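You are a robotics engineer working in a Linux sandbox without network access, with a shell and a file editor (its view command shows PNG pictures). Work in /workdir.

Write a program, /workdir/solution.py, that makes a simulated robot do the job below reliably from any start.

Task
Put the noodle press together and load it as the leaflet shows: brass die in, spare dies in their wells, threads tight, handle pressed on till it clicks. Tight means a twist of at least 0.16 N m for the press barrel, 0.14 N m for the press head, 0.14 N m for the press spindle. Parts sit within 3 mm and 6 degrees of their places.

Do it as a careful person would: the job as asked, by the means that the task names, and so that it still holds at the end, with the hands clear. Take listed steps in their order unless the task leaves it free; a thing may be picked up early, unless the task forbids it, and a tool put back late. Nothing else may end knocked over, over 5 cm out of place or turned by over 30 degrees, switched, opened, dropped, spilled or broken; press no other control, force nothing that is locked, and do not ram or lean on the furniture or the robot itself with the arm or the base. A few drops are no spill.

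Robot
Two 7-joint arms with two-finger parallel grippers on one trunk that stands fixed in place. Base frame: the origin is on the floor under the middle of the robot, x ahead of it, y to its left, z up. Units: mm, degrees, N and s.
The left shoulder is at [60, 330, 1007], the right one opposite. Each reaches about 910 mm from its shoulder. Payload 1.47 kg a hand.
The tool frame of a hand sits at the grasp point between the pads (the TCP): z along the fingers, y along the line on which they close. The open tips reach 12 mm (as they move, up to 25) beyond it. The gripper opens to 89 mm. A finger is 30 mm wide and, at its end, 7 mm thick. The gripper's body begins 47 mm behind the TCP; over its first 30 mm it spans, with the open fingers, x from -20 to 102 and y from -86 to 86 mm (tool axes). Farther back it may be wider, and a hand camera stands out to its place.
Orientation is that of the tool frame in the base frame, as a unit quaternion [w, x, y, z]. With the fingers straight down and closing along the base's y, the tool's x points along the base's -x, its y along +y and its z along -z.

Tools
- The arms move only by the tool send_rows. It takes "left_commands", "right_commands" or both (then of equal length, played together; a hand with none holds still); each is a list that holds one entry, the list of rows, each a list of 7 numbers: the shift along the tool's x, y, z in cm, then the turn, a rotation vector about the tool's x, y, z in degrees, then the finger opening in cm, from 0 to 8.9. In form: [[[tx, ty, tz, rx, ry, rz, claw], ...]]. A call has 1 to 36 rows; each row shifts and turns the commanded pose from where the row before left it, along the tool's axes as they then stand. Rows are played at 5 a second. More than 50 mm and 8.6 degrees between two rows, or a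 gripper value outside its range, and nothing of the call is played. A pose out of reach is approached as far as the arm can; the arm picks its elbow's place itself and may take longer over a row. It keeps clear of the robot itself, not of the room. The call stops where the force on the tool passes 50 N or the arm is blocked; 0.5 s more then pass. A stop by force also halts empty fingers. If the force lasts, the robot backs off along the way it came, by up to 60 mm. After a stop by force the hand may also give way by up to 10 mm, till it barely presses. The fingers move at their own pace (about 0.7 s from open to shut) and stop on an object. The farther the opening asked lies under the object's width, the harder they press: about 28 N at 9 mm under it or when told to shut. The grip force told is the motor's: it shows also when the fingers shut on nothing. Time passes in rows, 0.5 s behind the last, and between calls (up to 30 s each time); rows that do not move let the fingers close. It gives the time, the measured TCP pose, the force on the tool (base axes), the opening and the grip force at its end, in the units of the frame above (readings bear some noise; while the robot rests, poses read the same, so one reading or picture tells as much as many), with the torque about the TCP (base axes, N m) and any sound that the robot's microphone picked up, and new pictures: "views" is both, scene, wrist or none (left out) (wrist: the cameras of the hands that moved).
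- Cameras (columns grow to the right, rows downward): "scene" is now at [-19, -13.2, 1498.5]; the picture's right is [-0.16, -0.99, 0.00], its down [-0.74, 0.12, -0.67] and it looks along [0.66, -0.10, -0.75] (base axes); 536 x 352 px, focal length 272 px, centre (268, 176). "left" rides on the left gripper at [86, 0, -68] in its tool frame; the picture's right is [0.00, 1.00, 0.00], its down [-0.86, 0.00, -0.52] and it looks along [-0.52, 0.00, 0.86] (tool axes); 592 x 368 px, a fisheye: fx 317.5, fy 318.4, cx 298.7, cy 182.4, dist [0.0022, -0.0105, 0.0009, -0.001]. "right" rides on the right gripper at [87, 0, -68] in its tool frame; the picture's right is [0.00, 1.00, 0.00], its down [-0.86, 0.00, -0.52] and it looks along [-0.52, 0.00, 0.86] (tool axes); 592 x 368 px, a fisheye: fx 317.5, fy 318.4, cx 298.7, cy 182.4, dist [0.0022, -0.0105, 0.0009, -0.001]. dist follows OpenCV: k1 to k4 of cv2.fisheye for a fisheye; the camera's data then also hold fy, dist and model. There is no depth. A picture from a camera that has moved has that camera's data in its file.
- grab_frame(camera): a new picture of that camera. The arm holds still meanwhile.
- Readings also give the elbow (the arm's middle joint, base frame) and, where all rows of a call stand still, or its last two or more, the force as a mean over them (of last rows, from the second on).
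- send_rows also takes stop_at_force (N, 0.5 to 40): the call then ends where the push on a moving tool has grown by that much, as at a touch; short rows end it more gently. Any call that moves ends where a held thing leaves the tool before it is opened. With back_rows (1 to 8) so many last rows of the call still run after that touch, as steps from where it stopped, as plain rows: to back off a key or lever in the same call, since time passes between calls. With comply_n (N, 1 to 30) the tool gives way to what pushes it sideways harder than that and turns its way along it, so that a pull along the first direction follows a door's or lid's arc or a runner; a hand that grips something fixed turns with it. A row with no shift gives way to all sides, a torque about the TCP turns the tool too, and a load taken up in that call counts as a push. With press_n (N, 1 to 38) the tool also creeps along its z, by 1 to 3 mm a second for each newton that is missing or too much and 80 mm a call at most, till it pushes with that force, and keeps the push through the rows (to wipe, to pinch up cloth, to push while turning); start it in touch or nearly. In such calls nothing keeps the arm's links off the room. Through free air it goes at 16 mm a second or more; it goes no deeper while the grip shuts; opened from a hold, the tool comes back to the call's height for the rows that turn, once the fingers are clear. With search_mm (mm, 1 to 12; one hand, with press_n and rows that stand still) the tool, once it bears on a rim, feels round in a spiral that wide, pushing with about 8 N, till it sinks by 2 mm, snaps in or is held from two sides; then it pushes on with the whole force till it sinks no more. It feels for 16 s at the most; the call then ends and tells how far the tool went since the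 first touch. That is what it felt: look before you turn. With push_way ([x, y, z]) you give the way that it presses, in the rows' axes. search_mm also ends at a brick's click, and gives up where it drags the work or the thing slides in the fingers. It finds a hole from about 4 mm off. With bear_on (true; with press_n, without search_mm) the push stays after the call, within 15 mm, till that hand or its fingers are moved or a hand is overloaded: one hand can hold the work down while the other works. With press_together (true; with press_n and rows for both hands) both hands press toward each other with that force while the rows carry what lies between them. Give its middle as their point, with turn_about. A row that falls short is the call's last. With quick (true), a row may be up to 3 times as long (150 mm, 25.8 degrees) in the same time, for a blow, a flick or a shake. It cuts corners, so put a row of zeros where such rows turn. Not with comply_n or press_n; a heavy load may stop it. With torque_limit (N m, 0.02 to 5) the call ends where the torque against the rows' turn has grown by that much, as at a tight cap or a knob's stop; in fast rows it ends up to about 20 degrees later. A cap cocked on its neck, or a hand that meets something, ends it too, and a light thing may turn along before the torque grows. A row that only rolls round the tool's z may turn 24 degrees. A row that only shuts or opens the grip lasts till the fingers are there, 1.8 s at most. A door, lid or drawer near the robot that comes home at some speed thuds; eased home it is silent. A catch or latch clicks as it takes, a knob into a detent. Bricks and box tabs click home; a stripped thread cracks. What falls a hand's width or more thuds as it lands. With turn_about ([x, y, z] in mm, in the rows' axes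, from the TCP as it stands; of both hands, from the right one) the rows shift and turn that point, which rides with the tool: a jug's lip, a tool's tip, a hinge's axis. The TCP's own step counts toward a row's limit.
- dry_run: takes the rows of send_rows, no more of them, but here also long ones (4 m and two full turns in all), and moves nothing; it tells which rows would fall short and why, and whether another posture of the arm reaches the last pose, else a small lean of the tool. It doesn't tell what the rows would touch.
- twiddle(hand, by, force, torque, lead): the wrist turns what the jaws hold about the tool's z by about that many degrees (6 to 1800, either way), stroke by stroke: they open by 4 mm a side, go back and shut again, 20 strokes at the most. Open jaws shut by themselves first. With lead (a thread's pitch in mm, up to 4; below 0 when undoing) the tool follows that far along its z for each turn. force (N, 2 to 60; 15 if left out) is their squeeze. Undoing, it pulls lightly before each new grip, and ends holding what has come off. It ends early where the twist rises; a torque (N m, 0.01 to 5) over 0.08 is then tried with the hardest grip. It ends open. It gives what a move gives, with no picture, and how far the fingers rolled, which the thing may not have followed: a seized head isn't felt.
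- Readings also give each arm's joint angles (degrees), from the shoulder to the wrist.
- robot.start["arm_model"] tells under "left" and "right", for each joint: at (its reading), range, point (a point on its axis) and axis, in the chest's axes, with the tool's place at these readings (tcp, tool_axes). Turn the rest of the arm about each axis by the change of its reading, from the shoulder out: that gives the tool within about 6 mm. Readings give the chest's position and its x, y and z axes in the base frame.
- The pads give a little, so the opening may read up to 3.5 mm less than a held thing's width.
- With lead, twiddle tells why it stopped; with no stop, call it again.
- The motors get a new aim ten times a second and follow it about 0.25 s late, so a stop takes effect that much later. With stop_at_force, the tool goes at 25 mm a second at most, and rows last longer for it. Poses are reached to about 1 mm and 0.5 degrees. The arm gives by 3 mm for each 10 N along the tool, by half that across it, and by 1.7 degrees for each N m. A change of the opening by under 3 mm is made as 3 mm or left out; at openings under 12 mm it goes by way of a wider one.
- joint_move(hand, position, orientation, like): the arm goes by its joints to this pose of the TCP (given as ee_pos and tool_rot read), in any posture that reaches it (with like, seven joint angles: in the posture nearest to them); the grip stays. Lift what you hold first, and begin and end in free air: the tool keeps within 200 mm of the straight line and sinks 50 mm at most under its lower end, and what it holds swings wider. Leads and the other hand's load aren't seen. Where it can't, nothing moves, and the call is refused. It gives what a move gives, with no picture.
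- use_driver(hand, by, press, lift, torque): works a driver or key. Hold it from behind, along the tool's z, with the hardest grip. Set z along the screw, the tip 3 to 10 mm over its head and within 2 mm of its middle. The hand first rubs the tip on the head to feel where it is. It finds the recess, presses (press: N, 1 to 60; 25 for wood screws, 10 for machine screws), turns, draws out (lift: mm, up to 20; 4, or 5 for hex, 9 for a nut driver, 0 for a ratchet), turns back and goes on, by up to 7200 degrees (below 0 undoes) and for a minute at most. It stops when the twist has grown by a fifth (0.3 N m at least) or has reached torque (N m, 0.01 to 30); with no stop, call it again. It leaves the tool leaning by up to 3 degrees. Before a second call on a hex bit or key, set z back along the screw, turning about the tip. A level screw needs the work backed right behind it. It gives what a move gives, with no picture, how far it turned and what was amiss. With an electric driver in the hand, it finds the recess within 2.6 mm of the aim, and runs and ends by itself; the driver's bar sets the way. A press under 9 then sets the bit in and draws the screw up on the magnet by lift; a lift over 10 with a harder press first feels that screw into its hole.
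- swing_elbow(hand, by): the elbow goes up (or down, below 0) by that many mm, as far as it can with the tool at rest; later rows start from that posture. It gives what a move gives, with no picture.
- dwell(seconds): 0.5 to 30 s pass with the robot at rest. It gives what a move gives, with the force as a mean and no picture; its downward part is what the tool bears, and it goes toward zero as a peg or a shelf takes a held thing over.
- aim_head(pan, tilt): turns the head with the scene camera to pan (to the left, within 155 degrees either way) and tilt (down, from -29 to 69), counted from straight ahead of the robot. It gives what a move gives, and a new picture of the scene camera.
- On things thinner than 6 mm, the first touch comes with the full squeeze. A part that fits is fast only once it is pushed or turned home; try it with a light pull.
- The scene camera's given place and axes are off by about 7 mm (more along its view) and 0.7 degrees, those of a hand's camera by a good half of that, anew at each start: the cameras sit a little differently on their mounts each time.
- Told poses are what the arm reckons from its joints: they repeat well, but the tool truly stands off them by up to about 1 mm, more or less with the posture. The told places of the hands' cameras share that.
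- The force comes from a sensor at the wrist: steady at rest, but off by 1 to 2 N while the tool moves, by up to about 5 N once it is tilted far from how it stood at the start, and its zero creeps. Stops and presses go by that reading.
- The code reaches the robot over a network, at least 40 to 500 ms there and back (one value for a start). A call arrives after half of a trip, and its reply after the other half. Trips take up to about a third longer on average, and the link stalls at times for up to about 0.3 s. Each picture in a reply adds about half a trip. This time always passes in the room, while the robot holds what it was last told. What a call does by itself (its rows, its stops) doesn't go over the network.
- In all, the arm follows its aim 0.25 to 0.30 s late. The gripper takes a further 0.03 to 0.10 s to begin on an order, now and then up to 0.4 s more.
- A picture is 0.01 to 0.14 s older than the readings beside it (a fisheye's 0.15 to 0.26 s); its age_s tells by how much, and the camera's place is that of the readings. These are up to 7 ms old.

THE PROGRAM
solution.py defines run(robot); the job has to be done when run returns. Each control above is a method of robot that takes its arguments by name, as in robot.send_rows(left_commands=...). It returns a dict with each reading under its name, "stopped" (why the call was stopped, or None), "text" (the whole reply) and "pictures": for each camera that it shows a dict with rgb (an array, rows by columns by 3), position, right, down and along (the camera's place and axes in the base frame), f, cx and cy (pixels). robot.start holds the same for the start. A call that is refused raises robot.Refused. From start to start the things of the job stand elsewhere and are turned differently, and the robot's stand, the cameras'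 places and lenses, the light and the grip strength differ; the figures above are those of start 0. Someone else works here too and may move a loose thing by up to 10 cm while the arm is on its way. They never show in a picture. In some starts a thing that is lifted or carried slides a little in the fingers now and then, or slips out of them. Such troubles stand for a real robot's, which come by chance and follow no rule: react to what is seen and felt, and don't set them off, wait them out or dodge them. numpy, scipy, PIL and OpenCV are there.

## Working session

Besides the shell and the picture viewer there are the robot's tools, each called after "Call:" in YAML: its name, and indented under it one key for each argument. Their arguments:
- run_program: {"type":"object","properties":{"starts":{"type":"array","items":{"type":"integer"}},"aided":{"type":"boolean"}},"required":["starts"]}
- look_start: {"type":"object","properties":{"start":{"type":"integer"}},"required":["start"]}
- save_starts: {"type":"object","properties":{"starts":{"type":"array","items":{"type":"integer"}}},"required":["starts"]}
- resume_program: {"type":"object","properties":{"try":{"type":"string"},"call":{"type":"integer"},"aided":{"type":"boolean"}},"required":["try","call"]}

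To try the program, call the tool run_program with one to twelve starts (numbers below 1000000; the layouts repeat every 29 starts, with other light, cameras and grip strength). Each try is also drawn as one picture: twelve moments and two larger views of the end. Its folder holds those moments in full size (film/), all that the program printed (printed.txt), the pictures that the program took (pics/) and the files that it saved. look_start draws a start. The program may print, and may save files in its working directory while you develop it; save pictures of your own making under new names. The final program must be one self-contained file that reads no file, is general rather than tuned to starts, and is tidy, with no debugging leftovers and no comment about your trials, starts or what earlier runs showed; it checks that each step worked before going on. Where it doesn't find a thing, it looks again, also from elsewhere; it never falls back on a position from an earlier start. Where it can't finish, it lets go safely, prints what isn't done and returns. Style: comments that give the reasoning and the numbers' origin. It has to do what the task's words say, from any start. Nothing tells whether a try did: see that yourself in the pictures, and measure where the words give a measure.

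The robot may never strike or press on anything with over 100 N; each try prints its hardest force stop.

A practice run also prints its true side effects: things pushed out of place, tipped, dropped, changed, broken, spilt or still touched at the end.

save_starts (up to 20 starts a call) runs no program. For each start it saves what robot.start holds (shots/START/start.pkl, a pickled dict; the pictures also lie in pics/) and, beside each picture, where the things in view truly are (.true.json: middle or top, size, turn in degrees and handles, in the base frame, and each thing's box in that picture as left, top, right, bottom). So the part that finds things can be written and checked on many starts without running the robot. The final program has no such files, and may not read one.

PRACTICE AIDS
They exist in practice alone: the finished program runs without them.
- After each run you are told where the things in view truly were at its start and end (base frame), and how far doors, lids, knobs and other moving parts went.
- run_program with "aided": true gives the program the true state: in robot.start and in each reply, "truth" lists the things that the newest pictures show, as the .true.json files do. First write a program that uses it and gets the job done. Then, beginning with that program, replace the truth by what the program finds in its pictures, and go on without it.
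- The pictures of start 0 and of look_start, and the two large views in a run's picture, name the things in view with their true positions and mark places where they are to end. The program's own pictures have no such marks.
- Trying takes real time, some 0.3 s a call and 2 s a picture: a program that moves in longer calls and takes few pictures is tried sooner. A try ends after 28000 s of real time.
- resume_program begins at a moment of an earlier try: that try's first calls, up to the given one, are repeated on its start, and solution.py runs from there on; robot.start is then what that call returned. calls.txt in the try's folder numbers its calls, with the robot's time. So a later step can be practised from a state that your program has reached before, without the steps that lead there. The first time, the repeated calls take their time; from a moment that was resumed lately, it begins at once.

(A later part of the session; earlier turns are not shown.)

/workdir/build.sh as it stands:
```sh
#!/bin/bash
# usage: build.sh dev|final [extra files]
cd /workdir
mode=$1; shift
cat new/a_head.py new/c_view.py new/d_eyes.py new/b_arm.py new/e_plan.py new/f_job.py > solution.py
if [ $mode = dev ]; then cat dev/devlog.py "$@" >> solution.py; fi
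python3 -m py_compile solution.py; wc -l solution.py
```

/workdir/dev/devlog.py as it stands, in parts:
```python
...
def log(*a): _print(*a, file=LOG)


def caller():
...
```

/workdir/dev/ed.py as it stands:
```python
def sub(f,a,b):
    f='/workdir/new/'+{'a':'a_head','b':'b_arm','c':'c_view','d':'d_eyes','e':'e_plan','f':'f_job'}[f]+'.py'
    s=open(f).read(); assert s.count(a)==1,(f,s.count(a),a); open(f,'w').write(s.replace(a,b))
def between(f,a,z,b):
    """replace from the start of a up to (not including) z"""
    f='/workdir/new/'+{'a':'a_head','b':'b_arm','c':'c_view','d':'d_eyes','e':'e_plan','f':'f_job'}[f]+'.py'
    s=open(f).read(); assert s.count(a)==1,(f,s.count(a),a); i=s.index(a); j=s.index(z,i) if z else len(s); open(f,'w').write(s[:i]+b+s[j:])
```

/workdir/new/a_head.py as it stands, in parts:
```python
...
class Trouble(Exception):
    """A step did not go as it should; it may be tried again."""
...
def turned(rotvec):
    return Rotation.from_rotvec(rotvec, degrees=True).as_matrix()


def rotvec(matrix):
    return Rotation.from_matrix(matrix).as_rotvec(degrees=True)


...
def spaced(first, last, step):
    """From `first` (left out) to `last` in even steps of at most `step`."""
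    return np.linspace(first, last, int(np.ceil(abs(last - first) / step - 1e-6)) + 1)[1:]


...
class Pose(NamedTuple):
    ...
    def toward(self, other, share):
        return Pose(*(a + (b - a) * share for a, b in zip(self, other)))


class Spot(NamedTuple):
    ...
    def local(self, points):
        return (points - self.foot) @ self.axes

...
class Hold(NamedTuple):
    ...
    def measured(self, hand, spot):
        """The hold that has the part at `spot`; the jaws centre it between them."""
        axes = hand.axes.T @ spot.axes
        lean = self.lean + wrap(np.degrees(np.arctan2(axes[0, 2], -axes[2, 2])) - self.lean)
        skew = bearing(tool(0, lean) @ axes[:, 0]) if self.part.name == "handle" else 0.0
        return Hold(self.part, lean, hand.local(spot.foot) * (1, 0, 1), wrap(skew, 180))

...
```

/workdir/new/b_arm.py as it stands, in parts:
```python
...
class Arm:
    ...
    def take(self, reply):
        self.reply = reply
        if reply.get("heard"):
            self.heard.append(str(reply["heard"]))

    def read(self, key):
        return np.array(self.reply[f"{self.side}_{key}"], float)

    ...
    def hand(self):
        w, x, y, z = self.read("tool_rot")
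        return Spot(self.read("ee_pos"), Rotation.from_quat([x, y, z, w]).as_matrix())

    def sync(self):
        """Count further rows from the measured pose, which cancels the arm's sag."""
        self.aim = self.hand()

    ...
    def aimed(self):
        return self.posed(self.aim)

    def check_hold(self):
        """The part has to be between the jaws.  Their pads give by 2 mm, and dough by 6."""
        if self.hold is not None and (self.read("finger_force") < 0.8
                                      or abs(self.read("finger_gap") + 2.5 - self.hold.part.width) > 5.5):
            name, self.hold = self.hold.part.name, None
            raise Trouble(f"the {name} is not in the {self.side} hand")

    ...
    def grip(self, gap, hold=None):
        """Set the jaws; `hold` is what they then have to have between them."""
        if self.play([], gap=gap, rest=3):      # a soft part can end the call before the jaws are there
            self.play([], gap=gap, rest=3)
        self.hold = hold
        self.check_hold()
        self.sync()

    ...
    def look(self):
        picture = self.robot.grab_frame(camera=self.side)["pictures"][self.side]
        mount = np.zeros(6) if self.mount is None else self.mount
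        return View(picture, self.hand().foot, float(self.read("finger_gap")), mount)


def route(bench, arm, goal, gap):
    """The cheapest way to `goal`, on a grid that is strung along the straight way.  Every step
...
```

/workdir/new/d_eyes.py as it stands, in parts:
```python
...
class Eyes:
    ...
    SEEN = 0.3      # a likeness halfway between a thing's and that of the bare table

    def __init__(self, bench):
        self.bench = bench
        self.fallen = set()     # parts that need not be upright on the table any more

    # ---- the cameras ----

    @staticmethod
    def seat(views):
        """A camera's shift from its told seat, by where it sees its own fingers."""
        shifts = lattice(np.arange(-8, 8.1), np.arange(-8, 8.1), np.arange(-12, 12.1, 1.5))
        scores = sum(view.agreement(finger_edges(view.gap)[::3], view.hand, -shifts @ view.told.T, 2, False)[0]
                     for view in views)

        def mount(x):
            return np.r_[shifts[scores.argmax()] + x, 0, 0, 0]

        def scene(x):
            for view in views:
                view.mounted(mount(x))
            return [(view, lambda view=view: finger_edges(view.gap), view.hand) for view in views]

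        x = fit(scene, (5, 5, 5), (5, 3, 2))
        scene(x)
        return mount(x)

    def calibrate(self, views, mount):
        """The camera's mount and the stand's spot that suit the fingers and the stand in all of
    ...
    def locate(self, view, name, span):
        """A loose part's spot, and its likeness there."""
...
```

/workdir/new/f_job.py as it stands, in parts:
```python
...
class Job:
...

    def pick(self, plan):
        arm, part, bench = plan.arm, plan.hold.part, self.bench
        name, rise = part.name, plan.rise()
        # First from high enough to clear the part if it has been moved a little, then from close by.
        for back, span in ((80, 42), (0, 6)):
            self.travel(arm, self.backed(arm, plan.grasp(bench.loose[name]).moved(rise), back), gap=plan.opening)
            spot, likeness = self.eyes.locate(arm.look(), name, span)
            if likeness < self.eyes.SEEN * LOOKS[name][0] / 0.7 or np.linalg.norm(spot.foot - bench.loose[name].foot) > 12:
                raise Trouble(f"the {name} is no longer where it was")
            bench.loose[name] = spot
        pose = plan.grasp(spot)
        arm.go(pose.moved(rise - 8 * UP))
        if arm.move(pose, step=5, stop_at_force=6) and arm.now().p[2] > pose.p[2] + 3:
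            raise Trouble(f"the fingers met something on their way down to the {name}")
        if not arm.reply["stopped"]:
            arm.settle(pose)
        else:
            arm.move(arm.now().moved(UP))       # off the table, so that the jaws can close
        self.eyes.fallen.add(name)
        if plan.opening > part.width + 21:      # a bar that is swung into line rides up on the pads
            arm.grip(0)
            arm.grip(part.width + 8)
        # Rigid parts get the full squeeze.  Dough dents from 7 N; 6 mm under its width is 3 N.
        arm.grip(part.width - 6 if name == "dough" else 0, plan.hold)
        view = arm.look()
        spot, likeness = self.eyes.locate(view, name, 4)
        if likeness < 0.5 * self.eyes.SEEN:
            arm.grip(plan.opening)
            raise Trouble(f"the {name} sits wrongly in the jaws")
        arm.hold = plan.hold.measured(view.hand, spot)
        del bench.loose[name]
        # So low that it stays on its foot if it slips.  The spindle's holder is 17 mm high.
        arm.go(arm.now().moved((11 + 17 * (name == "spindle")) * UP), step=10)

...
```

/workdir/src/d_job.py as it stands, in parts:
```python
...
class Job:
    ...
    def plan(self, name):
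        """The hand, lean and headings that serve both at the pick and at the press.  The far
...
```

View /tmp/m.png

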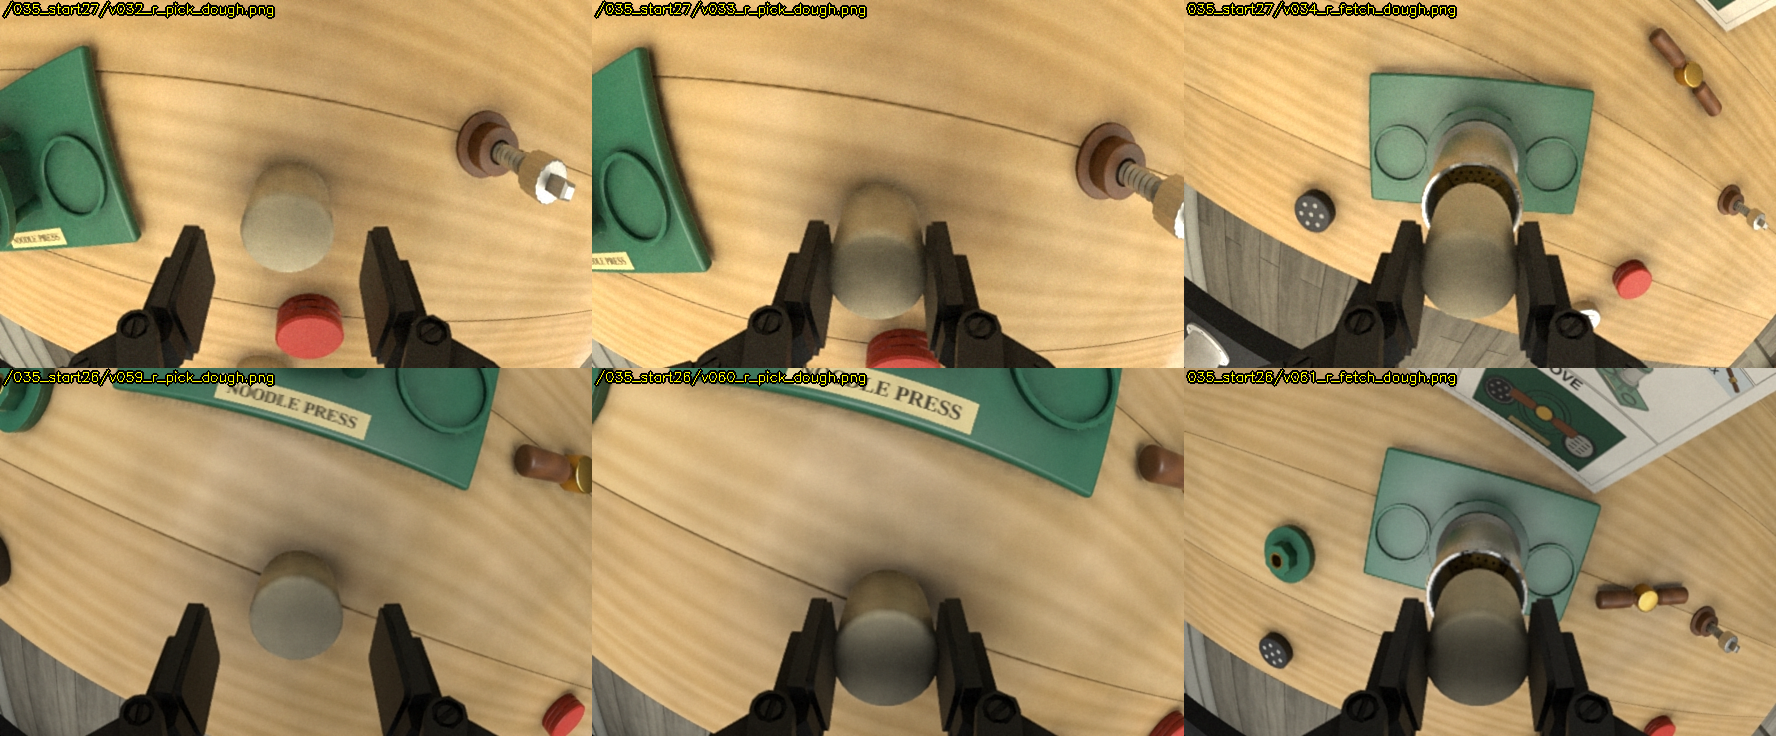

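```bash
cd /workdir && cat > /tmp/e.py <<'EOF'
exec(open('dev/ed.py').read())
between('f','''        self.eyes.fallen.add(name)
        if plan.opening > part.width + 21''','''        del bench.loose[name]
        # So low''','''        self.eyes.fallen.add(name)
        if name == "dough":     # squeezed and in the fingers' shade it has no clear edges
            self.grip_softly(arm, plan.hold)
        else:
            if plan.opening > part.width + 21:      # a bar that is swung into line rides up on the pads
                arm.grip(0)
                arm.grip(part.width + 8)
            arm.grip(0, plan.hold)
            spot, likeness = self.eyes.locate(arm.look(), name, 4)
            if likeness < 0.5 * self.eyes.SEEN:
                arm.grip(plan.opening)
                raise Trouble(f"the {name} sits wrongly in the jaws")
        arm.hold = plan.hold.measured(arm.hand(), spot)
''')
sub('f','''    def pick(self, plan):
''','''    @staticmethod
    def grip_softly(arm, hold):
        """Dough dents from 7 N, and 2 N carry it.  It pushes back by 1.5 N for each mm, and the jaws
        make no step under 3 mm, so each narrower try starts from open jaws."""
        for under in (5, 5.7, 6.4, 7.1):
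            arm.grip(hold.part.width - under)
            if arm.read("finger_force") > 1.7:
                return arm.grip(arm.gap, hold)
            arm.grip(hold.part.width + 8)
        raise Trouble(f"the {hold.part.name} is not between the jaws")

    def pick(self, plan):
''')
EOF
python3 /tmp/e.py
cat > dev/x2.py <<'EOF'

# ======== fault injection (practice only): lets a carried part go at a random row ========
_RNG = [None]
_DROPS = {}
P_DROP = 0.45
_travel = Job.travel


def _travel_drop(self, arm, goal, gap=None):
    if _RNG[0] is None:
        _RNG[0] = np.random.default_rng(int(abs(self.robot.start["left_ee_pos"][0]) * 1000))
    rng = _RNG[0]
    who = caller()[0]
    if arm.hold is None or _DROPS.get(arm.hold.part.name, 0) >= 1 or "fetch" not in who or "stand_up" in who:
        return _travel(self, arm, goal, gap)
    name = arm.hold.part.name
    _DROPS[name] = 1
    if rng.random() > P_DROP:
        return _travel(self, arm, goal, gap)
    ways = route(self.bench, arm, goal, arm.gap)
    k = int(rng.integers(1, len(ways) + 1))
    hold, shut = arm.hold, arm.gap
    poses, before = [], arm.aimed()
    for b in ways[:k + 1]:
        rows = max(np.linalg.norm(b.p - before.p) / 45, np.hypot(b.heading - before.heading, b.lean - before.lean) / 8)
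        poses += [before.toward(b, s) for s in spaced(0, 1, 1 / max(rows, 1))]
        before = b
    rows, (p, axes) = [], arm.aim
    for i, pose in enumerate(poses):
        shift, turn = np.round(axes.T @ (pose.p - p), 1), np.round(rotvec(axes.T @ pose.axes), 2)
        rows.append([*(shift / 10).tolist(), *turn.tolist(), float(shut if i < len(poses) - 1 else hold.part.width + 6) / 10])
        p, axes = p + axes @ shift, axes @ turned(turn)
    rows += [[0.0] * 6 + [float(hold.part.width + 6) / 10]] * 3 + [[0.0] * 6 + [float(shut) / 10]] * 3
    for first in range(0, len(rows), 36):
        arm.take(self.robot.send_rows(**{f"{arm.side}_commands": [rows[first:first + 36]]}))
    arm.sync()
    log(f"## INJECT {name} at {k}/{len(ways)} foot {hold.spot(arm.hand()).foot} rel {self.bench.stand.local(hold.spot(arm.hand()).foot)} {arm.reply.get('heard') or ''}")
    arm.check_hold()
    return _travel(self, arm, goal, gap)


Job.travel = _travel_drop
EOF
./build.sh dev dev/x2.py
```

```text
1836 solution.py
```

Call:
run_program:
  starts: [30,31,32,33,34,35]
  aided: true

```text
start 30: the program ran to its end; ended at 836 s after 345 calls; force stops 0; side effects: none; picture: runs/036_start30/film.png
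truly, at the start (base frame, mm): noodle press stand middle [688.0, -41.0, 765.0], turned -82.0 degrees; brass die middle [604.0, 120.0, 744.0], turned -111.0 degrees; dough roll middle [525.0, -131.0, 757.0], turned -84.0 degrees; press piston middle [562.0, -334.0, 747.0], turned -106.0 degrees; silver die middle [661.0, -283.0, 744.0], turned -95.0 degrees; black die middle [602.0, 209.0, 744.0], turned -116.0 degrees; press barrel middle [885.0, 219.0, 780.0], turned -95.0 degrees; press head middle [723.0, 154.0, 751.0], turned -121.0 degrees; press spindle middle [765.0, -365.0, 773.0], turned -90.0 degrees; press handle middle [737.0, -276.0, 745.0], turned -105.0 degrees
truly, at the end (base frame, mm): noodle press stand middle [688.0, -41.0, 765.0], turned -82.0 degrees; brass die middle [687.0, -41.0, 796.0], turned -123.0 degrees; dough roll middle [525.0, -131.0, 757.0], turned -84.0 degrees; press piston middle [562.0, -334.0, 747.0], turned -106.0 degrees; silver die middle [687.0, -113.0, 757.0], turned -76.0 degrees; black die middle [666.0, 27.0, 757.0], turned -151.0 degrees; press barrel middle [827.0, -48.0, 765.0], turned 176.0 degrees; press head middle [723.0, 154.0, 751.0], turned -121.0 degrees; press spindle middle [765.0, -365.0, 773.0], turned -90.0 degrees; press handle middle [737.0, -276.0, 745.0], turned -105.0 degrees
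Trouble: the barrel is not in the left hand.
Trouble: no hand can take the barrel where it is.
Trouble: no hand can take the barrel where it is.
Trouble: no hand can take the barrel where it is.
Trouble: no hand can take the barrel where it is.
Trouble: no hand can take the barrel where it is.
Trouble: no hand can take the barrel where it is.
Trouble: no hand can take the barrel where it is.
Trouble: the black die is not in the left hand.
Trouble: no hand can take the silver die where it is.
Trouble: no hand can take the silver die where it is.
Not done: barrel, dough, piston, head, spindle, handle.

start 31: the program ran to its end; ended at 1473 s after 757 calls; force stops 0; side effects: none; picture: runs/036_start31/film.png
truly, at the start (base frame, mm): noodle press stand middle [692.0, -53.0, 765.0], turned -83.0 degrees; brass die middle [666.0, 118.0, 744.0], turned -74.0 degrees; dough roll middle [527.0, -101.0, 757.0], turned -109.0 degrees; press piston middle [670.0, -399.0, 747.0], turned -117.0 degrees; silver die middle [603.0, -268.0, 744.0], turned -91.0 degrees; black die middle [650.0, 194.0, 744.0], turned -103.0 degrees; press barrel middle [781.0, 245.0, 780.0], turned -114.0 degrees; press head middle [761.0, 123.0, 751.0], turned -94.0 degrees; press spindle middle [765.0, -365.0, 773.0], turned -90.0 degrees; press handle middle [690.0, -250.0, 745.0], turned -95.0 degrees
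truly, at the end (base frame, mm): noodle press stand middle [692.0, -53.0, 765.0], turned -83.0 degrees; silver die middle [688.0, -125.0, 757.0], turned -74.0 degrees; black die middle [672.0, 14.0, 757.0], turned -121.0 degrees; press barrel middle [692.0, -53.0, 833.0], turned -9.0 degrees; press head middle [692.0, -53.0, 885.0], turned -3.0 degrees; press spindle middle [692.0, -53.0, 911.0], turned -34.0 degrees; press handle middle [692.0, -53.0, 947.0], turned -121.0 degrees
Trouble: the barrel is not in the left hand.
Trouble: the barrel's thread does not catch.
Trouble: the head is not in the left hand.
Trouble: the head is not in the left hand.
Trouble: the left hand did not arrive (11 mm off).
Trouble: the spindle is not in the right hand.
The press is assembled and loaded.

start 32: the program ran to its end; ended at 1236 s after 594 calls; force stops 0; side effects: none; picture: runs/036_start32/film.png
truly, at the start (base frame, mm): noodle press stand middle [692.0, -50.0, 765.0], turned -95.0 degrees; brass die middle [558.0, -23.0, 744.0], turned -116.0 degrees; dough roll middle [618.0, -224.0, 757.0], turned -86.0 degrees; press piston middle [565.0, -372.0, 747.0], turned -110.0 degrees; silver die middle [617.0, -293.0, 744.0], turned -93.0 degrees; black die middle [593.0, 134.0, 744.0], turned -66.0 degrees; press barrel middle [709.0, 243.0, 780.0], turned -62.0 degrees; press head middle [827.0, 137.0, 751.0], turned -78.0 degrees; press spindle middle [765.0, -365.0, 773.0], turned -90.0 degrees; press handle middle [699.0, -264.0, 745.0], turned -86.0 degrees
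truly, at the end (base frame, mm): noodle press stand middle [693.0, -50.0, 765.0], turned -95.0 degrees; silver die middle [675.0, -119.0, 757.0], turned -78.0 degrees; black die middle [687.0, 20.0, 757.0], turned -72.0 degrees; press barrel middle [693.0, -50.0, 833.0], turned -1.0 degrees; press head middle [693.0, -50.0, 885.0], turned -45.0 degrees; press spindle middle [693.0, -50.0, 911.0], turned -58.0 degrees; press handle middle [693.0, -50.0, 947.0], turned -144.0 degrees
Trouble: the brass die is not in the left hand.
Trouble: the barrel is not in the left hand.
Trouble: the dough is not in the right hand.
The press is assembled and loaded.

start 33: the program ran to its end; ended at 1467 s after 795 calls; force stops 0; side effects: none; picture: runs/036_start33/film.png
truly, at the start (base frame, mm): noodle press stand middle [691.0, -54.0, 765.0], turned -85.0 degrees; brass die middle [562.0, 94.0, 744.0], turned -124.0 degrees; dough roll middle [574.0, -161.0, 757.0], turned -119.0 degrees; press piston middle [541.0, -337.0, 747.0], turned -80.0 degrees; silver die middle [610.0, -237.0, 744.0], turned -74.0 degrees; black die middle [661.0, 233.0, 744.0], turned -72.0 degrees; press barrel middle [765.0, 239.0, 780.0], turned -97.0 degrees; press head middle [727.0, 151.0, 751.0], turned -83.0 degrees; press spindle middle [765.0, -365.0, 773.0], turned -90.0 degrees; press handle middle [745.0, -278.0, 745.0], turned -74.0 degrees
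truly, at the end (base frame, mm): noodle press stand middle [691.0, -54.0, 765.0], turned -85.0 degrees; silver die middle [685.0, -124.0, 757.0], turned -69.0 degrees; black die middle [674.0, 15.0, 757.0], turned -91.0 degrees; press barrel middle [691.0, -54.0, 833.0], turned -62.0 degrees; press head middle [691.0, -54.0, 885.0], turned -48.0 degrees; press spindle middle [691.0, -54.0, 911.0], turned -55.0 degrees; press handle middle [691.0, -54.0, 947.0], turned 38.0 degrees
Trouble: the barrel's thread does not catch.
Trouble: the left hand did not arrive (51 mm off).
Trouble: the left hand did not arrive (14 mm off).
Trouble: the barrel is no longer where it was.
Trouble: the dough is not in the right hand.
Trouble: the black die is not in the left hand.
Trouble: the silver die is not in the right hand.
The press is assembled and loaded.

start 34: the program ran to its end; ended at 1728 s after 905 calls; force stops 0; side effects: noodle dough broken; picture: runs/036_start34/film.png
truly, at the start (base frame, mm): noodle press stand middle [722.0, -51.0, 765.0], turned -81.0 degrees; brass die middle [535.0, 28.0, 744.0], turned -96.0 degrees; dough roll middle [585.0, -188.0, 757.0], turned -99.0 degrees; press piston middle [664.0, -419.0, 747.0], turned -87.0 degrees; silver die middle [555.0, -259.0, 744.0], turned -65.0 degrees; black die middle [547.0, 170.0, 744.0], turned -90.0 degrees; press barrel middle [831.0, 278.0, 780.0], turned -65.0 degrees; press head middle [751.0, 161.0, 751.0], turned -74.0 degrees; press spindle middle [765.0, -365.0, 773.0], turned -90.0 degrees; press handle middle [697.0, -266.0, 745.0], turned -96.0 degrees
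truly, at the end (base frame, mm): noodle press stand middle [722.0, -51.0, 765.0], turned -81.0 degrees; silver die middle [721.0, -121.0, 757.0], turned -57.0 degrees; black die middle [699.0, 16.0, 757.0], turned -44.0 degrees; press barrel middle [722.0, -51.0, 833.0], turned -35.0 degrees; press head middle [722.0, -51.0, 885.0], turned -50.0 degrees; press spindle middle [722.0, -51.0, 911.0], turned -78.0 degrees; press handle middle [722.0, -51.0, 947.0], turned -166.0 degrees
Trouble: the brass die is not in the left hand.
Trouble: the barrel is not in the left hand.
Trouble: the dough is not in the right hand.
Trouble: the spindle's thread does not catch.
Trouble: the black die is not in the left hand.
Trouble: the black die is no longer where it was.
Trouble: the black die is no longer where it was.
Trouble: the black die is no longer where it was.
Trouble: the black die is no longer where it was.
Trouble: the black die is no longer where it was.
Trouble: the black die is no longer where it was.
The press is assembled and loaded.

start 35: the program ran to its end; ended at 1233 s after 589 calls; force stops 0; side effects: none; picture: runs/036_start35/film.png
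truly, at the start (base frame, mm): noodle press stand middle [742.0, -47.0, 765.0], turned -90.0 degrees; brass die middle [614.0, -14.0, 744.0], turned -107.0 degrees; dough roll middle [633.0, -160.0, 757.0], turned -97.0 degrees; press piston middle [546.0, -247.0, 747.0], turned -91.0 degrees; silver die middle [696.0, -338.0, 744.0], turned -86.0 degrees; black die middle [613.0, 127.0, 744.0], turned -85.0 degrees; press barrel middle [660.0, 287.0, 780.0], turned -81.0 degrees; press head middle [758.0, 161.0, 751.0], turned -74.0 degrees; press spindle middle [765.0, -365.0, 773.0], turned -90.0 degrees; press handle middle [705.0, -238.0, 745.0], turned -83.0 degrees
truly, at the end (base frame, mm): noodle press stand middle [742.0, -47.0, 765.0], turned -90.0 degrees; dough roll middle [743.0, -48.0, 827.0], turned 10.0 degrees; press piston middle [559.0, -482.0, 747.0], turned -49.0 degrees; silver die middle [730.0, -116.0, 757.0], turned 1.0 degrees; black die middle [731.0, 23.0, 757.0], turned -92.0 degrees; press barrel middle [742.0, -47.0, 832.0], turned -60.0 degrees; press head middle [758.0, 161.0, 751.0], turned -74.0 degrees; press spindle middle [765.0, -365.0, 773.0], turned -90.0 degrees; press handle middle [704.0, -238.0, 745.0], turned -80.0 degrees
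Trouble: the dough is not in the right hand.
Trouble: the piston is not in the right hand.
Trouble: the piston is not in its place.
Trouble: the piston is not in the right hand.
Trouble: the piston is not in the right hand.
Trouble: the piston is not in the right hand.
Trouble: the piston is not in the right hand.
Trouble: the piston is not in the right hand.
Trouble: the piston is not in the right hand.
Trouble: the black die is not in the left hand.
Trouble: the silver die is not in the right hand.
Not done: piston, head, spindle, handle.
```

```bash
cd /workdir; for s in 30 31 33; do echo "=== $s"; grep -E '^(##|!!|\* plan|\* v.* study|   TRUTH)' runs/036_start$s/log.txt | cut -c1-175; done
```

```text
=== 30
* plan brass die left lean10 tilt0 take340 foot[-8.1  0.0 29.5] put[689.8 -43.2 821.2] h-31 l10 sw0 real163
* plan barrel left lean34 tilt0 take350 foot[-42.2   0.0  66.7] put[685.5 -42.6 871.7] h29 l34 sw120 real211
## INJECT barrel at 9/18 foot [782.4  55.1 765.6] rel [107.7  82.0  30.8] 
!! Trouble: the barrel is not in the left hand.
   TRUTH MOVED barrel [885.0, 218.0, 780.0] [827.0, -48.0, 765.0] 94
* v038_r_regard_barrel study n2 lk0.61 [829.3  -4.5 768.0] err[-0.1 -1.3 -0.2] tilt 94/94 way -93/176.0
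* plan barrel NONE real353
!! Trouble: no hand can take the barrel where it is.
* plan barrel NONE real428 [4s]
!! Trouble: no hand can take the barrel where it is.
* v055_r_regard_barrel study n1 lk0.62 [829.7  -4.9 768.0] err[ 0.3 -1.7 -0.2] tilt 94/94 way -93/176.0
* plan barrel NONE real576 [3s]
!! Trouble: no hand can take the barrel where it is.
* v064_l_regard_barrel study n1 lk0.54 [829.0  -2.8 768.0] err[-0.5  0.4 -0.2] tilt 94/94 way -93/176.0
* plan barrel NONE real685
!! Trouble: no hand can take the barrel where it is.
* v073_r_regard_barrel study n1 lk0.48 [830.1  -4.6 768.0] err[ 0.7 -1.4 -0.2] tilt 94/94 way -93/176.0
* plan barrel NONE real750 [3s]
!! Trouble: no hand can take the barrel where it is.
* v082_l_regard_barrel study n1 lk0.56 [828.4  -3.6 768.0] err[-1.1 -0.4 -0.2] tilt 94/94 way -93/176.0
* plan barrel NONE real820 [3s]
!! Trouble: no hand can take the barrel where it is.
* v092_r_regard_barrel study n2 lk0.61 [829.2  -4.6 768.0] err[-0.2 -1.5 -0.2] tilt 94/94 way -93/176.0
* plan barrel NONE real893
!! Trouble: no hand can take the barrel where it is.
* plan black die left lean-10 tilt0 take110 foot[ 8.1  0.0 29.0] put[666.9  23.3 777.8] h98 l-10 sw0 real893
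## INJECT black die at 4/10 foot [634.0 117.3 749.7] rel [-30.0 165.0  14.9] 
!! Trouble: the black die is not in the left hand.
   TRUTH MOVED black die [602.0, 209.0, 744.0] [629.0, 137.0, 744.0] 0
* v107_l_regard_black_die study n3 lk0.87 [628.7 137.0 734.8] err[-0.3 -0.0 -0.2]
* plan black die left lean-10 tilt0 take110 foot[ 8.1  0.0 29.0] put[666.3  22.7 777.8] h98 l-10 sw0 real1012
* plan silver die NONE real1039
* plan silver die NONE real1051 [11s]
!! Trouble: no hand can take the silver die where it is.
* plan silver die NONE real1114
* plan silver die NONE real1125 [11s]
!! Trouble: no hand can take the silver die where it is.
* plan silver die right lean10 tilt0 take80 foot[-8.1  0.0 29.0] put[ 686.0 -109.5  777.8] h98 l10 sw0 real1192
!! Not done: barrel, dough, piston, head, spindle, handle.
=== 31
* plan brass die left lean10 tilt0 take340 foot[-8.1  0.0 29.5] put[693.7 -55.9 821.0] h-31 l10 sw0 real170
* plan barrel left lean16 tilt0 take350 foot[-20.4   0.0  74.9] put[690.2 -54.7 870.2] h19 l16 sw100 real221
## INJECT barrel at 3/17 foot [758.5 168.9 785.7] rel [ 92.1 214.3  51.1] 
!! Trouble: the barrel is not in the left hand.
   TRUTH MOVED black die [650.0, 194.0, 744.0] [624.0, 212.0, 744.0] 0
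   TRUTH MOVED barrel [781.0, 245.0, 780.0] [659.0, 181.0, 765.0] 94
* v039_l_regard_barrel study n3 lk0.49 [681.3 218.1 767.7] err[-0.4 -1.6 -0.4] tilt 94/94 way -120/-40.0
* plan barrel left lean-36 tilt-94 take180 foot[41.2  0.0 61.7] put[599.8 360.0 812.4] h3 l-30 sw0 real370
* v045_l_regard_barrel study n3 lk0.77 [605.6 360.7 734.6] err[ 0.6 -1.3 -0.4]
* plan barrel left lean16 tilt0 take0 foot[-20.4   0.0  74.9] put[691.5 -54.8 870.2] h19 l16 sw100 real440
!! Trouble: the barrel's thread does not catch.
   TRUTH MOVED barrel [686.0, -56.0, 841.0] [597.0, 361.0, 780.0] 0
* v060_l_regard_barrel study n3 lk0.77 [597.6 359.5 734.6] err[ 0.6 -1.5 -0.4]
* plan barrel left lean16 tilt0 take0 foot[-20.4   0.0  74.9] put[691.1 -54.9 870.2] h19 l16 sw100 real742
* plan barrel left lean16 tilt0 take0 foot[-20.4   0.0  74.9] put[690.7 -54.4 870.2] h19 l16 sw100 real784
* plan dough right lean10 tilt0 take30 foot[-7.8  0.0 49.5] put[690.7 -54.9 905.7] h24 l10 sw0 real901
   TRUTH MOVED barrel [692.0, -53.0, 837.0] [692.0, -53.0, 832.0] 0
* plan piston right lean10 tilt0 take350 foot[-8.6  0.0 35.9] put[694.0 -53.5 904.4] h24 l10 sw0 real931
* plan head left lean19 tilt0 take340 foot[-15.5   0.0  40.8] put[693.6 -54.5 917.2] h9 l19 sw80 real957
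## INJECT head at 14/14 foot [692.6 -54.7 890.5] rel [  0.3  -0.1 155.9] 
!! Trouble: the head is not in the left hand.
   TRUTH MOVED head [761.0, 120.0, 751.0] [777.0, 126.0, 751.0] 0
* v086_r_regard_head study n1 lk0.73 [777.4 125.0 734.6] err[ 0.4 -1.0 -0.4]
* plan head left lean19 tilt0 take340 foot[-15.5   0.0  40.8] put[693.5 -54.4 917.2] h9 l19 sw80 real1053
!! Trouble: the head is not in the left hand.
   TRUTH MOVED head [777.0, 126.0, 751.0] [736.0, 46.0, 760.0] 18
* v098_r_regard_head study n1 lk0.56 [738.4  46.7 740.7] err[ 2.4  0.7 -3.3] tilt 0/18 way 0/-55.0
* plan head left lean10 tilt0 take330 foot[-10.0   0.0  41.7] put[602.6 360.1 777.4] h3 l10 sw0 real1144
!! Trouble: the left hand did not arrive (11 mm off).
   TRUTH MOVED head [741.0, 51.0, 764.0] [606.0, 361.0, 751.0] 0
* v112_l_regard_head study n3 lk0.79 [606.1 360.6 734.6] err[ 0.1 -0.4 -0.4]
* plan head left lean19 tilt0 take0 foot[-15.5   0.0  40.8] put[693.4 -54.3 917.2] h9 l19 sw80 real1221
* plan head left lean22 tilt0 take0 foot[-16.1   0.0  40.9] put[691.2 -54.3 917.5] h19 l22 sw100 real1266
* plan spindle right lean10 tilt0 take0 foot[-10.3   0.0  66.6] put[691.3 -55.7 960.0] h84 l10 sw120 real1383
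   TRUTH MOVED head [692.0, -53.0, 890.0] [692.0, -53.0, 885.0] 0
## INJECT spindle at 19/20 foot [690.6 -54.2 914.7] rel [ -0.8   0.1 180.1] thud, thud
!! Trouble: the spindle is not in the right hand.
   TRUTH MOVED spindle [765.0, -365.0, 773.0] [630.0, 332.0, 745.0] 84
* v131_l_regard_spindle study n3 lk0.37 [618.1 366.4 740.6] err[ 1.6 -0.9 -0.5] tilt 84/84 way -69/-121.0
* plan spindle left lean47 tilt84 take0 foot[-37.8   0.0  60.0] put[676.4 -63.4 961.2] h29 l47 sw120 real1456
* plan spindle left lean25 tilt0 take0 foot[-26.9   0.0  63.7] put[689.1 -55.2 961.7] h19 l25 sw100 real1515
* plan handle right lean10 tilt0 take0 foot[-5.2  0.0 29.7] put[691.7 -54.2 967.7] h79 l10 sw110 real1775
   TRUTH MOVED spindle [692.0, -53.0, 930.0] [692.0, -53.0, 911.0] 0
* plan black die left lean-19 tilt0 take120 foot[11.4  0.0 29.1] put[672.2  12.7 778.8] h107 l-19 sw0 real1845
   TRUTH MOVED handle [691.0, -53.0, 972.0] [692.0, -53.0, 947.0] 0
* plan silver die right lean-22 tilt0 take260 foot[12.9  0.0 28.9] put[ 687.6 -123.9  779.2] h-83 l-22 sw0 real1882
!! The press is assembled and loaded.
=== 33
* plan brass die left lean10 tilt0 take330 foot[-8.1  0.0 29.5] put[694.0 -54.7 821.7] h-31 l10 sw0 real164
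* plan barrel left lean16 tilt0 take350 foot[-20.4   0.0  74.9] put[690.4 -53.6 870.8] h19 l16 sw100 real209
## INJECT barrel at 16/17 foot [691.0 -53.6 809.8] rel [-0.4 -0.3 74.6] 
!! Trouble: the barrel's thread does not catch.
   TRUTH MOVED barrel [691.0, -53.0, 838.0] [597.0, 361.0, 780.0] 0
* v040_l_regard_barrel study n3 lk0.81 [597.3 361.5 735.2] err[0.3 0.5 0.2]
* plan barrel left lean16 tilt0 take0 foot[-20.4   0.0  74.9] put[689.8 -53.1 870.8] h19 l16 sw100 real598
!! Trouble: the left hand did not arrive (51 mm off).
!! Trouble: the left hand did not arrive (14 mm off).
!! Trouble: the barrel is no longer where it was.
* v065_l_regard_barrel study n3 lk0.81 [590.3 433.8 735.2] err[ 0.3 -0.2  0.2]
* plan barrel left lean16 tilt0 take10 foot[-20.4   0.0  74.9] put[688.9 -52.7 870.8] h19 l16 sw100 real778
* plan barrel left lean16 tilt0 take0 foot[-20.4   0.0  74.9] put[690.6 -53.2 870.8] h19 l16 sw100 real817
* plan dough right lean10 tilt0 take20 foot[-7.8  0.0 49.5] put[690.7 -53.2 906.4] h24 l10 sw0 real936
   TRUTH MOVED barrel [691.0, -54.0, 837.0] [691.0, -53.0, 832.0] 0
## INJECT dough at 9/13 foot [652.5 -89.5 889.5] rel [-42.1 -33.2 154.3] thud
!! Trouble: the dough is not in the right hand.
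   TRUTH MOVED dough [574.0, -161.0, 757.0] [584.0, -96.0, 756.0] 88
* v083_l_regard_dough study n3 lk0.64 [605.2 -93.4 756.5] err[-0.7  0.1  0.5] tilt 90/88 way -174/-97.0
* plan dough right lean-50 tilt-90 take180 foot[19.4  0.0 27.5] put[ 603.7 -454.8  773.7] h-53 l-38 sw0 real1004
* v088_r_regard_dough study n3 lk0.73 [ 598.7 -449.8  735.2] err[-1.3  1.2  0.2]
* plan dough right lean10 tilt0 take40 foot[-7.8  0.0 49.5] put[689.8 -53.0 906.4] h24 l10 sw0 real1040
* plan piston right lean10 tilt0 take0 foot[-8.6  0.0 35.9] put[691.4 -52.0 905.1] h24 l10 sw0 real1066
* plan head left lean16 tilt0 take340 foot[-13.3   0.0  41.2] put[690.6 -52.1 917.5] h9 l16 sw80 real1091
* plan head left lean16 tilt0 take0 foot[-13.3   0.0  41.2] put[693.2 -52.8 917.5] h9 l16 sw80 real1131
* plan spindle right lean10 tilt0 take0 foot[-10.3   0.0  66.6] put[691.8 -54.5 960.7] h84 l10 sw120 real1264
   TRUTH MOVED head [691.0, -53.0, 890.0] [691.0, -53.0, 885.0] 0
* plan spindle right lean10 tilt0 take0 foot[-10.3   0.0  66.6] put[688.9 -54.5 960.7] h84 l10 sw120 real1304
* plan handle right lean10 tilt0 take180 foot[-5.2  0.0 29.7] put[688.7 -53.0 968.4] h79 l10 sw110 real1575
   TRUTH MOVED spindle [691.0, -54.0, 930.0] [691.0, -54.0, 911.0] 0
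* plan black die left lean-19 tilt0 take120 foot[11.4  0.0 29.1] put[670.9  14.1 779.5] h105 l-19 sw0 real1737
   TRUTH MOVED handle [691.0, -54.0, 973.0] [691.0, -54.0, 947.0] 0
## INJECT black die at 10/11 foot [673.8  15.4 764.8] rel [-11.3  70.0  29.6] 
!! Trouble: the black die is not in the left hand.
   TRUTH MOVED black die [661.0, 233.0, 744.0] [676.0, 76.0, 744.0] 0
* v125_r_regard_black_die study n2 lk0.82 [674.7  76.7 735.2] err[-1.3  0.7  0.2]
* plan black die left lean-22 tilt0 take100 foot[12.9  0.0 28.9] put[673.6  14.4 779.9] h95 l-22 sw0 real1806
* plan silver die right lean-19 tilt0 take260 foot[11.4  0.0 29.1] put[ 685.4 -122.9  779.5] h-95 l-19 sw0 real1842
## INJECT silver die at 1/7 foot [ 630.6 -203.2  751.2] rel [ -71.7 -145.3   16.0] 
!! Trouble: the silver die is not in the right hand.
   TRUTH MOVED silver die [610.0, -237.0, 744.0] [625.0, -221.0, 744.0] 0
* v146_r_regard_silver_die study n3 lk0.81 [ 623.2 -220.4  735.2] err[-1.8  0.6  0.2]
* plan silver die right lean-19 tilt0 take260 foot[11.4  0.0 29.1] put[ 685.1 -122.7  779.5] h-95 l-19 sw0 real1916
!! The press is assembled and loaded.
```

```bash
cd /workdir && for s in 34 35; do echo "=== $s"; grep -E '^(##|!!|\* plan|\* v.* study|   TRUTH)' runs/036_start$s/log.txt | cut -c1-175; done
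```

```text
=== 34
* plan brass die left lean16 tilt0 take330 foot[-12.0   0.0  29.3] put[725.2 -52.7 822.2] h-30 l16 sw0 real165
## INJECT brass die at 5/11 foot [636.7 -15.1 791.8] rel [-78.5  49.3  57.0] 
!! Trouble: the brass die is not in the left hand.
   TRUTH MOVED brass die [535.0, 28.0, 744.0] [620.0, -10.0, 744.0] 0
* v034_r_regard_brass_die study n3 lk0.84 [620.3 -10.0 734.8] err[ 0.3 -0.0 -0.2]
* plan brass die right lean5 tilt0 take10 foot[-4.3  0.0 29.1] put[724.2 -50.3 820.1] h23 l5 sw0 real281
* plan barrel left lean22 tilt0 take0 foot[-28.4   0.0  73.1] put[720.6 -51.7 871.2] h10 l22 sw80 real327
## INJECT barrel at 7/19 foot [804.1 124.3 777.6] rel [109.3 160.6  42.8] 
!! Trouble: the barrel is not in the left hand.
   TRUTH MOVED barrel [831.0, 278.0, 780.0] [819.0, 131.0, 780.0] 0
* v053_l_regard_barrel study n3 lk0.88 [819.2 131.3 734.8] err[ 0.2  0.3 -0.2]
* plan barrel left lean22 tilt0 take340 foot[-28.4   0.0  73.1] put[721.5 -51.5 871.2] h10 l22 sw80 real499
* plan barrel left lean25 tilt0 take0 foot[-31.3   0.0  72.1] put[720.3 -51.8 871.4] h20 l25 sw100 real580
* plan dough right lean10 tilt0 take20 foot[-7.8  0.0 49.5] put[721.4 -51.3 905.9] h23 l10 sw0 real742
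   TRUTH MOVED barrel [722.0, -51.0, 838.0] [722.0, -51.0, 832.0] 0
## INJECT dough at 2/14 foot [ 625.9 -146.6  774.9] rel [-110.5  -78.9   40.1] 
!! Trouble: the dough is not in the right hand.
   TRUTH MOVED dough [585.0, -188.0, 757.0] [613.0, -162.0, 757.0] 0
* v071_r_regard_dough study n3 lk0.67 [ 613.2 -162.3  734.8] err[ 0.2 -0.3 -0.2]
* plan dough right lean10 tilt0 take10 foot[-7.8  0.0 49.5] put[722.0 -51.5 905.9] h23 l10 sw0 real814
* plan piston right lean10 tilt0 take350 foot[-8.6  0.0 35.9] put[723.2 -50.5 904.6] h23 l10 sw0 real852
* plan head left lean25 tilt0 take350 foot[-17.7   0.0  40.4] put[720.6 -51.8 917.9] h10 l25 sw80 real882
* plan head left lean25 tilt0 take0 foot[-17.7   0.0  40.4] put[721.5 -51.1 917.9] h10 l25 sw80 real925
* plan spindle right lean16 tilt0 take0 foot[-17.1   0.0  66.3] put[721.3 -52.6 961.2] h63 l16 sw80 real1041
   TRUTH MOVED head [722.0, -51.0, 890.0] [722.0, -51.0, 885.0] 0
!! Trouble: the spindle's thread does not catch.
   TRUTH MOVED spindle [722.0, -50.0, 953.0] [765.0, -366.0, 773.0] 0
* v100_r_regard_spindle study n3 lk0.59 [ 764.6 -365.7  734.8] err[-0.4  0.3 -0.2]
* plan spindle right lean16 tilt0 take0 foot[-17.1   0.0  66.3] put[722.0 -52.9 961.2] h63 l16 sw80 real1198
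* plan spindle right lean22 tilt0 take0 foot[-23.2   0.0  64.9] put[721.3 -54.6 961.6] h83 l22 sw120 real1240
* plan handle right lean22 tilt0 take0 foot[-11.2   0.0  29.6] put[721.4 -52.1 969.5] h78 l22 sw110 real1471
   TRUTH MOVED spindle [722.0, -51.0, 930.0] [722.0, -51.0, 911.0] 0
* plan black die left lean-19 tilt0 take120 foot[11.4  0.0 29.1] put[699.0  14.6 779.0] h109 l-19 sw0 real1571
   TRUTH MOVED handle [721.0, -52.0, 973.0] [722.0, -51.0, 947.0] 0
## INJECT black die at 10/11 foot [699.2  16.3 764.3] rel [-11.7  69.8  29.5] 
!! Trouble: the black die is not in the left hand.
   TRUTH MOVED black die [547.0, 171.0, 744.0] [698.0, 64.0, 753.0] 26
* v123_r_regard_black_die study n2 lk0.59 [697.5  66.0 731.4] err[ -0.5   2.0 -12.6] tilt 0/26 way 0/-119.0
* plan black die left lean5 tilt0 take100 foot[-4.3  0.0 27.6] put[601.8 149.4 762.6] h-18 l5 sw0 real1651 [4s]
!! Trouble: the black die is no longer where it was.
* v135_r_regard_black_die study n2 lk0.53 [697.9  66.9 728.3] err[ -0.1   2.9 -15.7] tilt 0/26 way 0/-119.0
* plan black die left lean5 tilt0 take100 foot[-4.3  0.0 27.6] put[601.8 149.4 762.6] h-18 l5 sw0 real1698 [4s]
!! Trouble: the black die is no longer where it was.
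* v147_r_regard_black_die study n2 lk0.67 [697.7  63.1 743.9] err[-0.3 -0.9 -0.1] tilt 0/26 way 0/-119.0
* plan black die left lean-13 tilt0 take100 foot[ 8.0  0.0 28.4] put[598.6 150.5 764.2] h-18 l-13 sw0 real1756
!! Trouble: the black die is no longer where it was.
* v159_r_regard_black_die study n2 lk0.66 [697.9  62.7 743.9] err[-0.1 -1.3 -0.1] tilt 0/26 way 1/-119.0
* plan black die left lean-13 tilt0 take100 foot[ 8.0  0.0 28.4] put[598.6 150.5 764.2] h-18 l-13 sw0 real1815
!! Trouble: the black die is no longer where it was.
* v171_r_regard_black_die study n2 lk0.62 [697.7  65.4 735.2] err[-0.3  1.4 -8.8] tilt 0/26 way 0/-119.0
* plan black die left lean-22 tilt0 take100 foot[12.9  0.0 28.9] put[700.2  15.1 779.4] h99 l-22 sw0 real1874
!! Trouble: the black die is no longer where it was.
* v184_r_regard_black_die study n2 lk0.60 [697.4  66.1 734.9] err[-0.6  2.1 -9.1] tilt 0/26 way 0/-119.0
* plan black die left lean-22 tilt0 take100 foot[12.9  0.0 28.9] put[700.6  15.3 779.4] h99 l-22 sw0 real1923
!! Trouble: the black die is no longer where it was.
* v197_r_regard_black_die study n2 lk0.70 [697.5  61.0 742.3] err[-0.2  0.1 -2.3] tilt 21/26 way 84/-119.0
* plan black die left lean-11 tilt-21 take180 foot[ 8.7  0.0 27.9] put[596.9 151.0 763.9] h-18 l-11 sw0 real1971
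* v203_l_regard_black_die study n3 lk0.84 [601.7 149.1 734.8] err[ 0.7  0.1 -0.2]
* plan black die left lean-19 tilt0 take130 foot[11.4  0.0 29.1] put[700.5  14.9 779.0] h109 l-19 sw0 real2004
* plan silver die right lean-19 tilt0 take260 foot[11.4  0.0 29.1] put[ 722.1 -120.8  779.0] h-91 l-19 sw0 real2034
!! The press is assembled and loaded.
=== 35
* plan brass die right lean10 tilt0 take30 foot[-8.1  0.0 29.5] put[744.8 -46.7 821.7] h22 l10 sw0 real161
* plan barrel left lean28 tilt0 take0 foot[-35.7   0.0  70.4] put[740.0 -47.2 872.2] h11 l28 sw80 real221
* plan barrel left lean28 tilt0 take0 foot[-35.7   0.0  70.4] put[740.8 -48.6 872.2] h11 l28 sw80 real316
* plan dough right lean13 tilt0 take20 foot[-9.9  0.0 49.8] put[740.8 -48.3 907.1] h22 l13 sw0 real566
   TRUTH MOVED barrel [742.0, -47.0, 838.0] [742.0, -47.0, 832.0] 0
## INJECT dough at 12/13 foot [742.4 -46.9 890.5] rel [  0.2   0.8 155.2] thud
!! Trouble: the dough is not in the right hand.
   TRUTH MOVED dough [633.0, -160.0, 757.0] [503.0, -158.0, 757.0] 92
* v043_r_regard_dough study n3 lk0.56 [ 518.8 -172.1  756.6] err[-1.3 -0.3 -0.4] tilt 90/92 way -219/46.0
* plan dough right lean-50 tilt-90 take180 foot[19.4  0.0 27.5] put[ 603.7 -454.8  773.7] h-53 l-38 sw0 real681
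* v048_r_regard_dough study n3 lk0.70 [ 599.1 -449.6  735.3] err[  96.1 -291.6    0.3] tilt 0/92 way -50/46.0
* plan dough right lean13 tilt0 take40 foot[-9.9  0.0 49.8] put[741.0 -47.8 907.1] h22 l13 sw0 real714
* plan piston right lean13 tilt0 take10 foot[-11.2   0.0  35.8] put[744.4 -46.3 905.7] h23 l13 sw0 real746
## INJECT piston at 18/19 foot [741.8 -48.7 895.6] rel [  0.0  -1.2 160.3] 
!! Trouble: the piston is not in the right hand.
   TRUTH MOVED piston [546.0, -247.0, 747.0] [742.0, -47.0, 884.0] 51
!! Trouble: the piston is not in its place.
* v075_r_regard_piston study n3 lk0.87 [742.6 -47.6 873.8] err[ 0.6 -0.6  1.8] tilt 0/51 way -0/-36.0
* plan piston right lean13 tilt0 take20 foot[-5.7  0.0 27.3] put[ 599.4 -449.9  763.2] h-13 l13 sw0 real865
!! Trouble: the piston is not in the right hand.
* v088_l_regard_piston study n3 lk0.79 [741.0 -46.2 877.1] err[-1.0  0.8  5.1] tilt 0/51 way 0/-36.0
* plan piston right lean13 tilt0 take20 foot[-5.7  0.0 27.3] put[ 599.4 -449.9  763.2] h-13 l13 sw0 real929
!! Trouble: the piston is not in the right hand.
* v101_l_regard_piston study n3 lk0.75 [741.7 -46.0 877.8] err[-0.3  1.0  5.8] tilt 0/51 way 0/-36.0
* plan piston right lean13 tilt0 take20 foot[-5.7  0.0 27.3] put[ 599.4 -449.9  763.2] h-13 l13 sw0 real996
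!! Trouble: the piston is not in the right hand.
* v114_l_regard_piston study n3 lk0.73 [741.8 -45.6 877.7] err[-0.2  1.4  5.7] tilt 0/51 way -0/-36.0
* plan piston right lean13 tilt0 take20 foot[-5.7  0.0 27.3] put[ 599.4 -449.9  763.2] h-13 l13 sw0 real1068
!! Trouble: the piston is not in the right hand.
* v127_l_regard_piston study n3 lk0.76 [741.0 -46.4 876.4] err[-1.0  0.6  4.4] tilt 0/92 way 0/27.0
* plan piston right lean13 tilt0 take20 foot[-5.7  0.0 27.3] put[ 599.4 -449.9  763.2] h-13 l13 sw0 real1135
!! Trouble: the piston is not in the right hand.
* v140_l_regard_piston study n3 lk0.72 [741.7 -45.7 878.8] err[-0.3  1.3  6.8] tilt 0/92 way 0/27.0
* plan piston right lean13 tilt0 take20 foot[-5.7  0.0 27.3] put[ 599.4 -449.9  763.2] h-13 l13 sw0 real1211
!! Trouble: the piston is not in the right hand.
* plan black die left lean-19 tilt0 take100 foot[11.4  0.0 29.1] put[731.6  21.4 779.6] h100 l-19 sw0 real1229
   TRUTH MOVED piston [742.0, -47.0, 884.0] [535.0, -420.0, 952.0] 91
## INJECT black die at 3/8 foot [671.7  74.3 773.3] rel [-71.5 121.7  38.0] 
!! Trouble: the black die is not in the left hand.
   TRUTH MOVED black die [614.0, 127.0, 744.0] [659.0, 88.0, 744.0] 0
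   TRUTH MOVED piston [535.0, -420.0, 952.0] [559.0, -482.0, 747.0] 0
* v157_r_regard_black_die study n3 lk0.86 [658.2  88.0 735.3] err[-0.8 -0.0  0.3]
* plan black die left lean-19 tilt0 take110 foot[11.4  0.0 29.1] put[731.6  21.2 779.6] h99 l-19 sw0 real1340
* plan silver die right lean-19 tilt0 take230 foot[11.4  0.0 29.1] put[ 729.9 -116.5  779.6] h-90 l-19 sw0 real1376
## INJECT silver die at 10/13 foot [ 722.6 -153.4  780.2] rel [ -18.1 -106.6   44.9] 
!! Trouble: the silver die is not in the right hand.
   TRUTH MOVED silver die [696.0, -338.0, 744.0] [744.0, -182.0, 744.0] 0
* v178_r_regard_silver_die study n3 lk0.84 [ 743.5 -182.1  735.3] err[-0.5 -0.1  0.3]
* plan silver die right lean-19 tilt0 take250 foot[11.4  0.0 29.1] put[ 729.9 -115.6  779.6] h-91 l-19 sw0 real1461
!! Not done: piston, head, spindle, handle.
```

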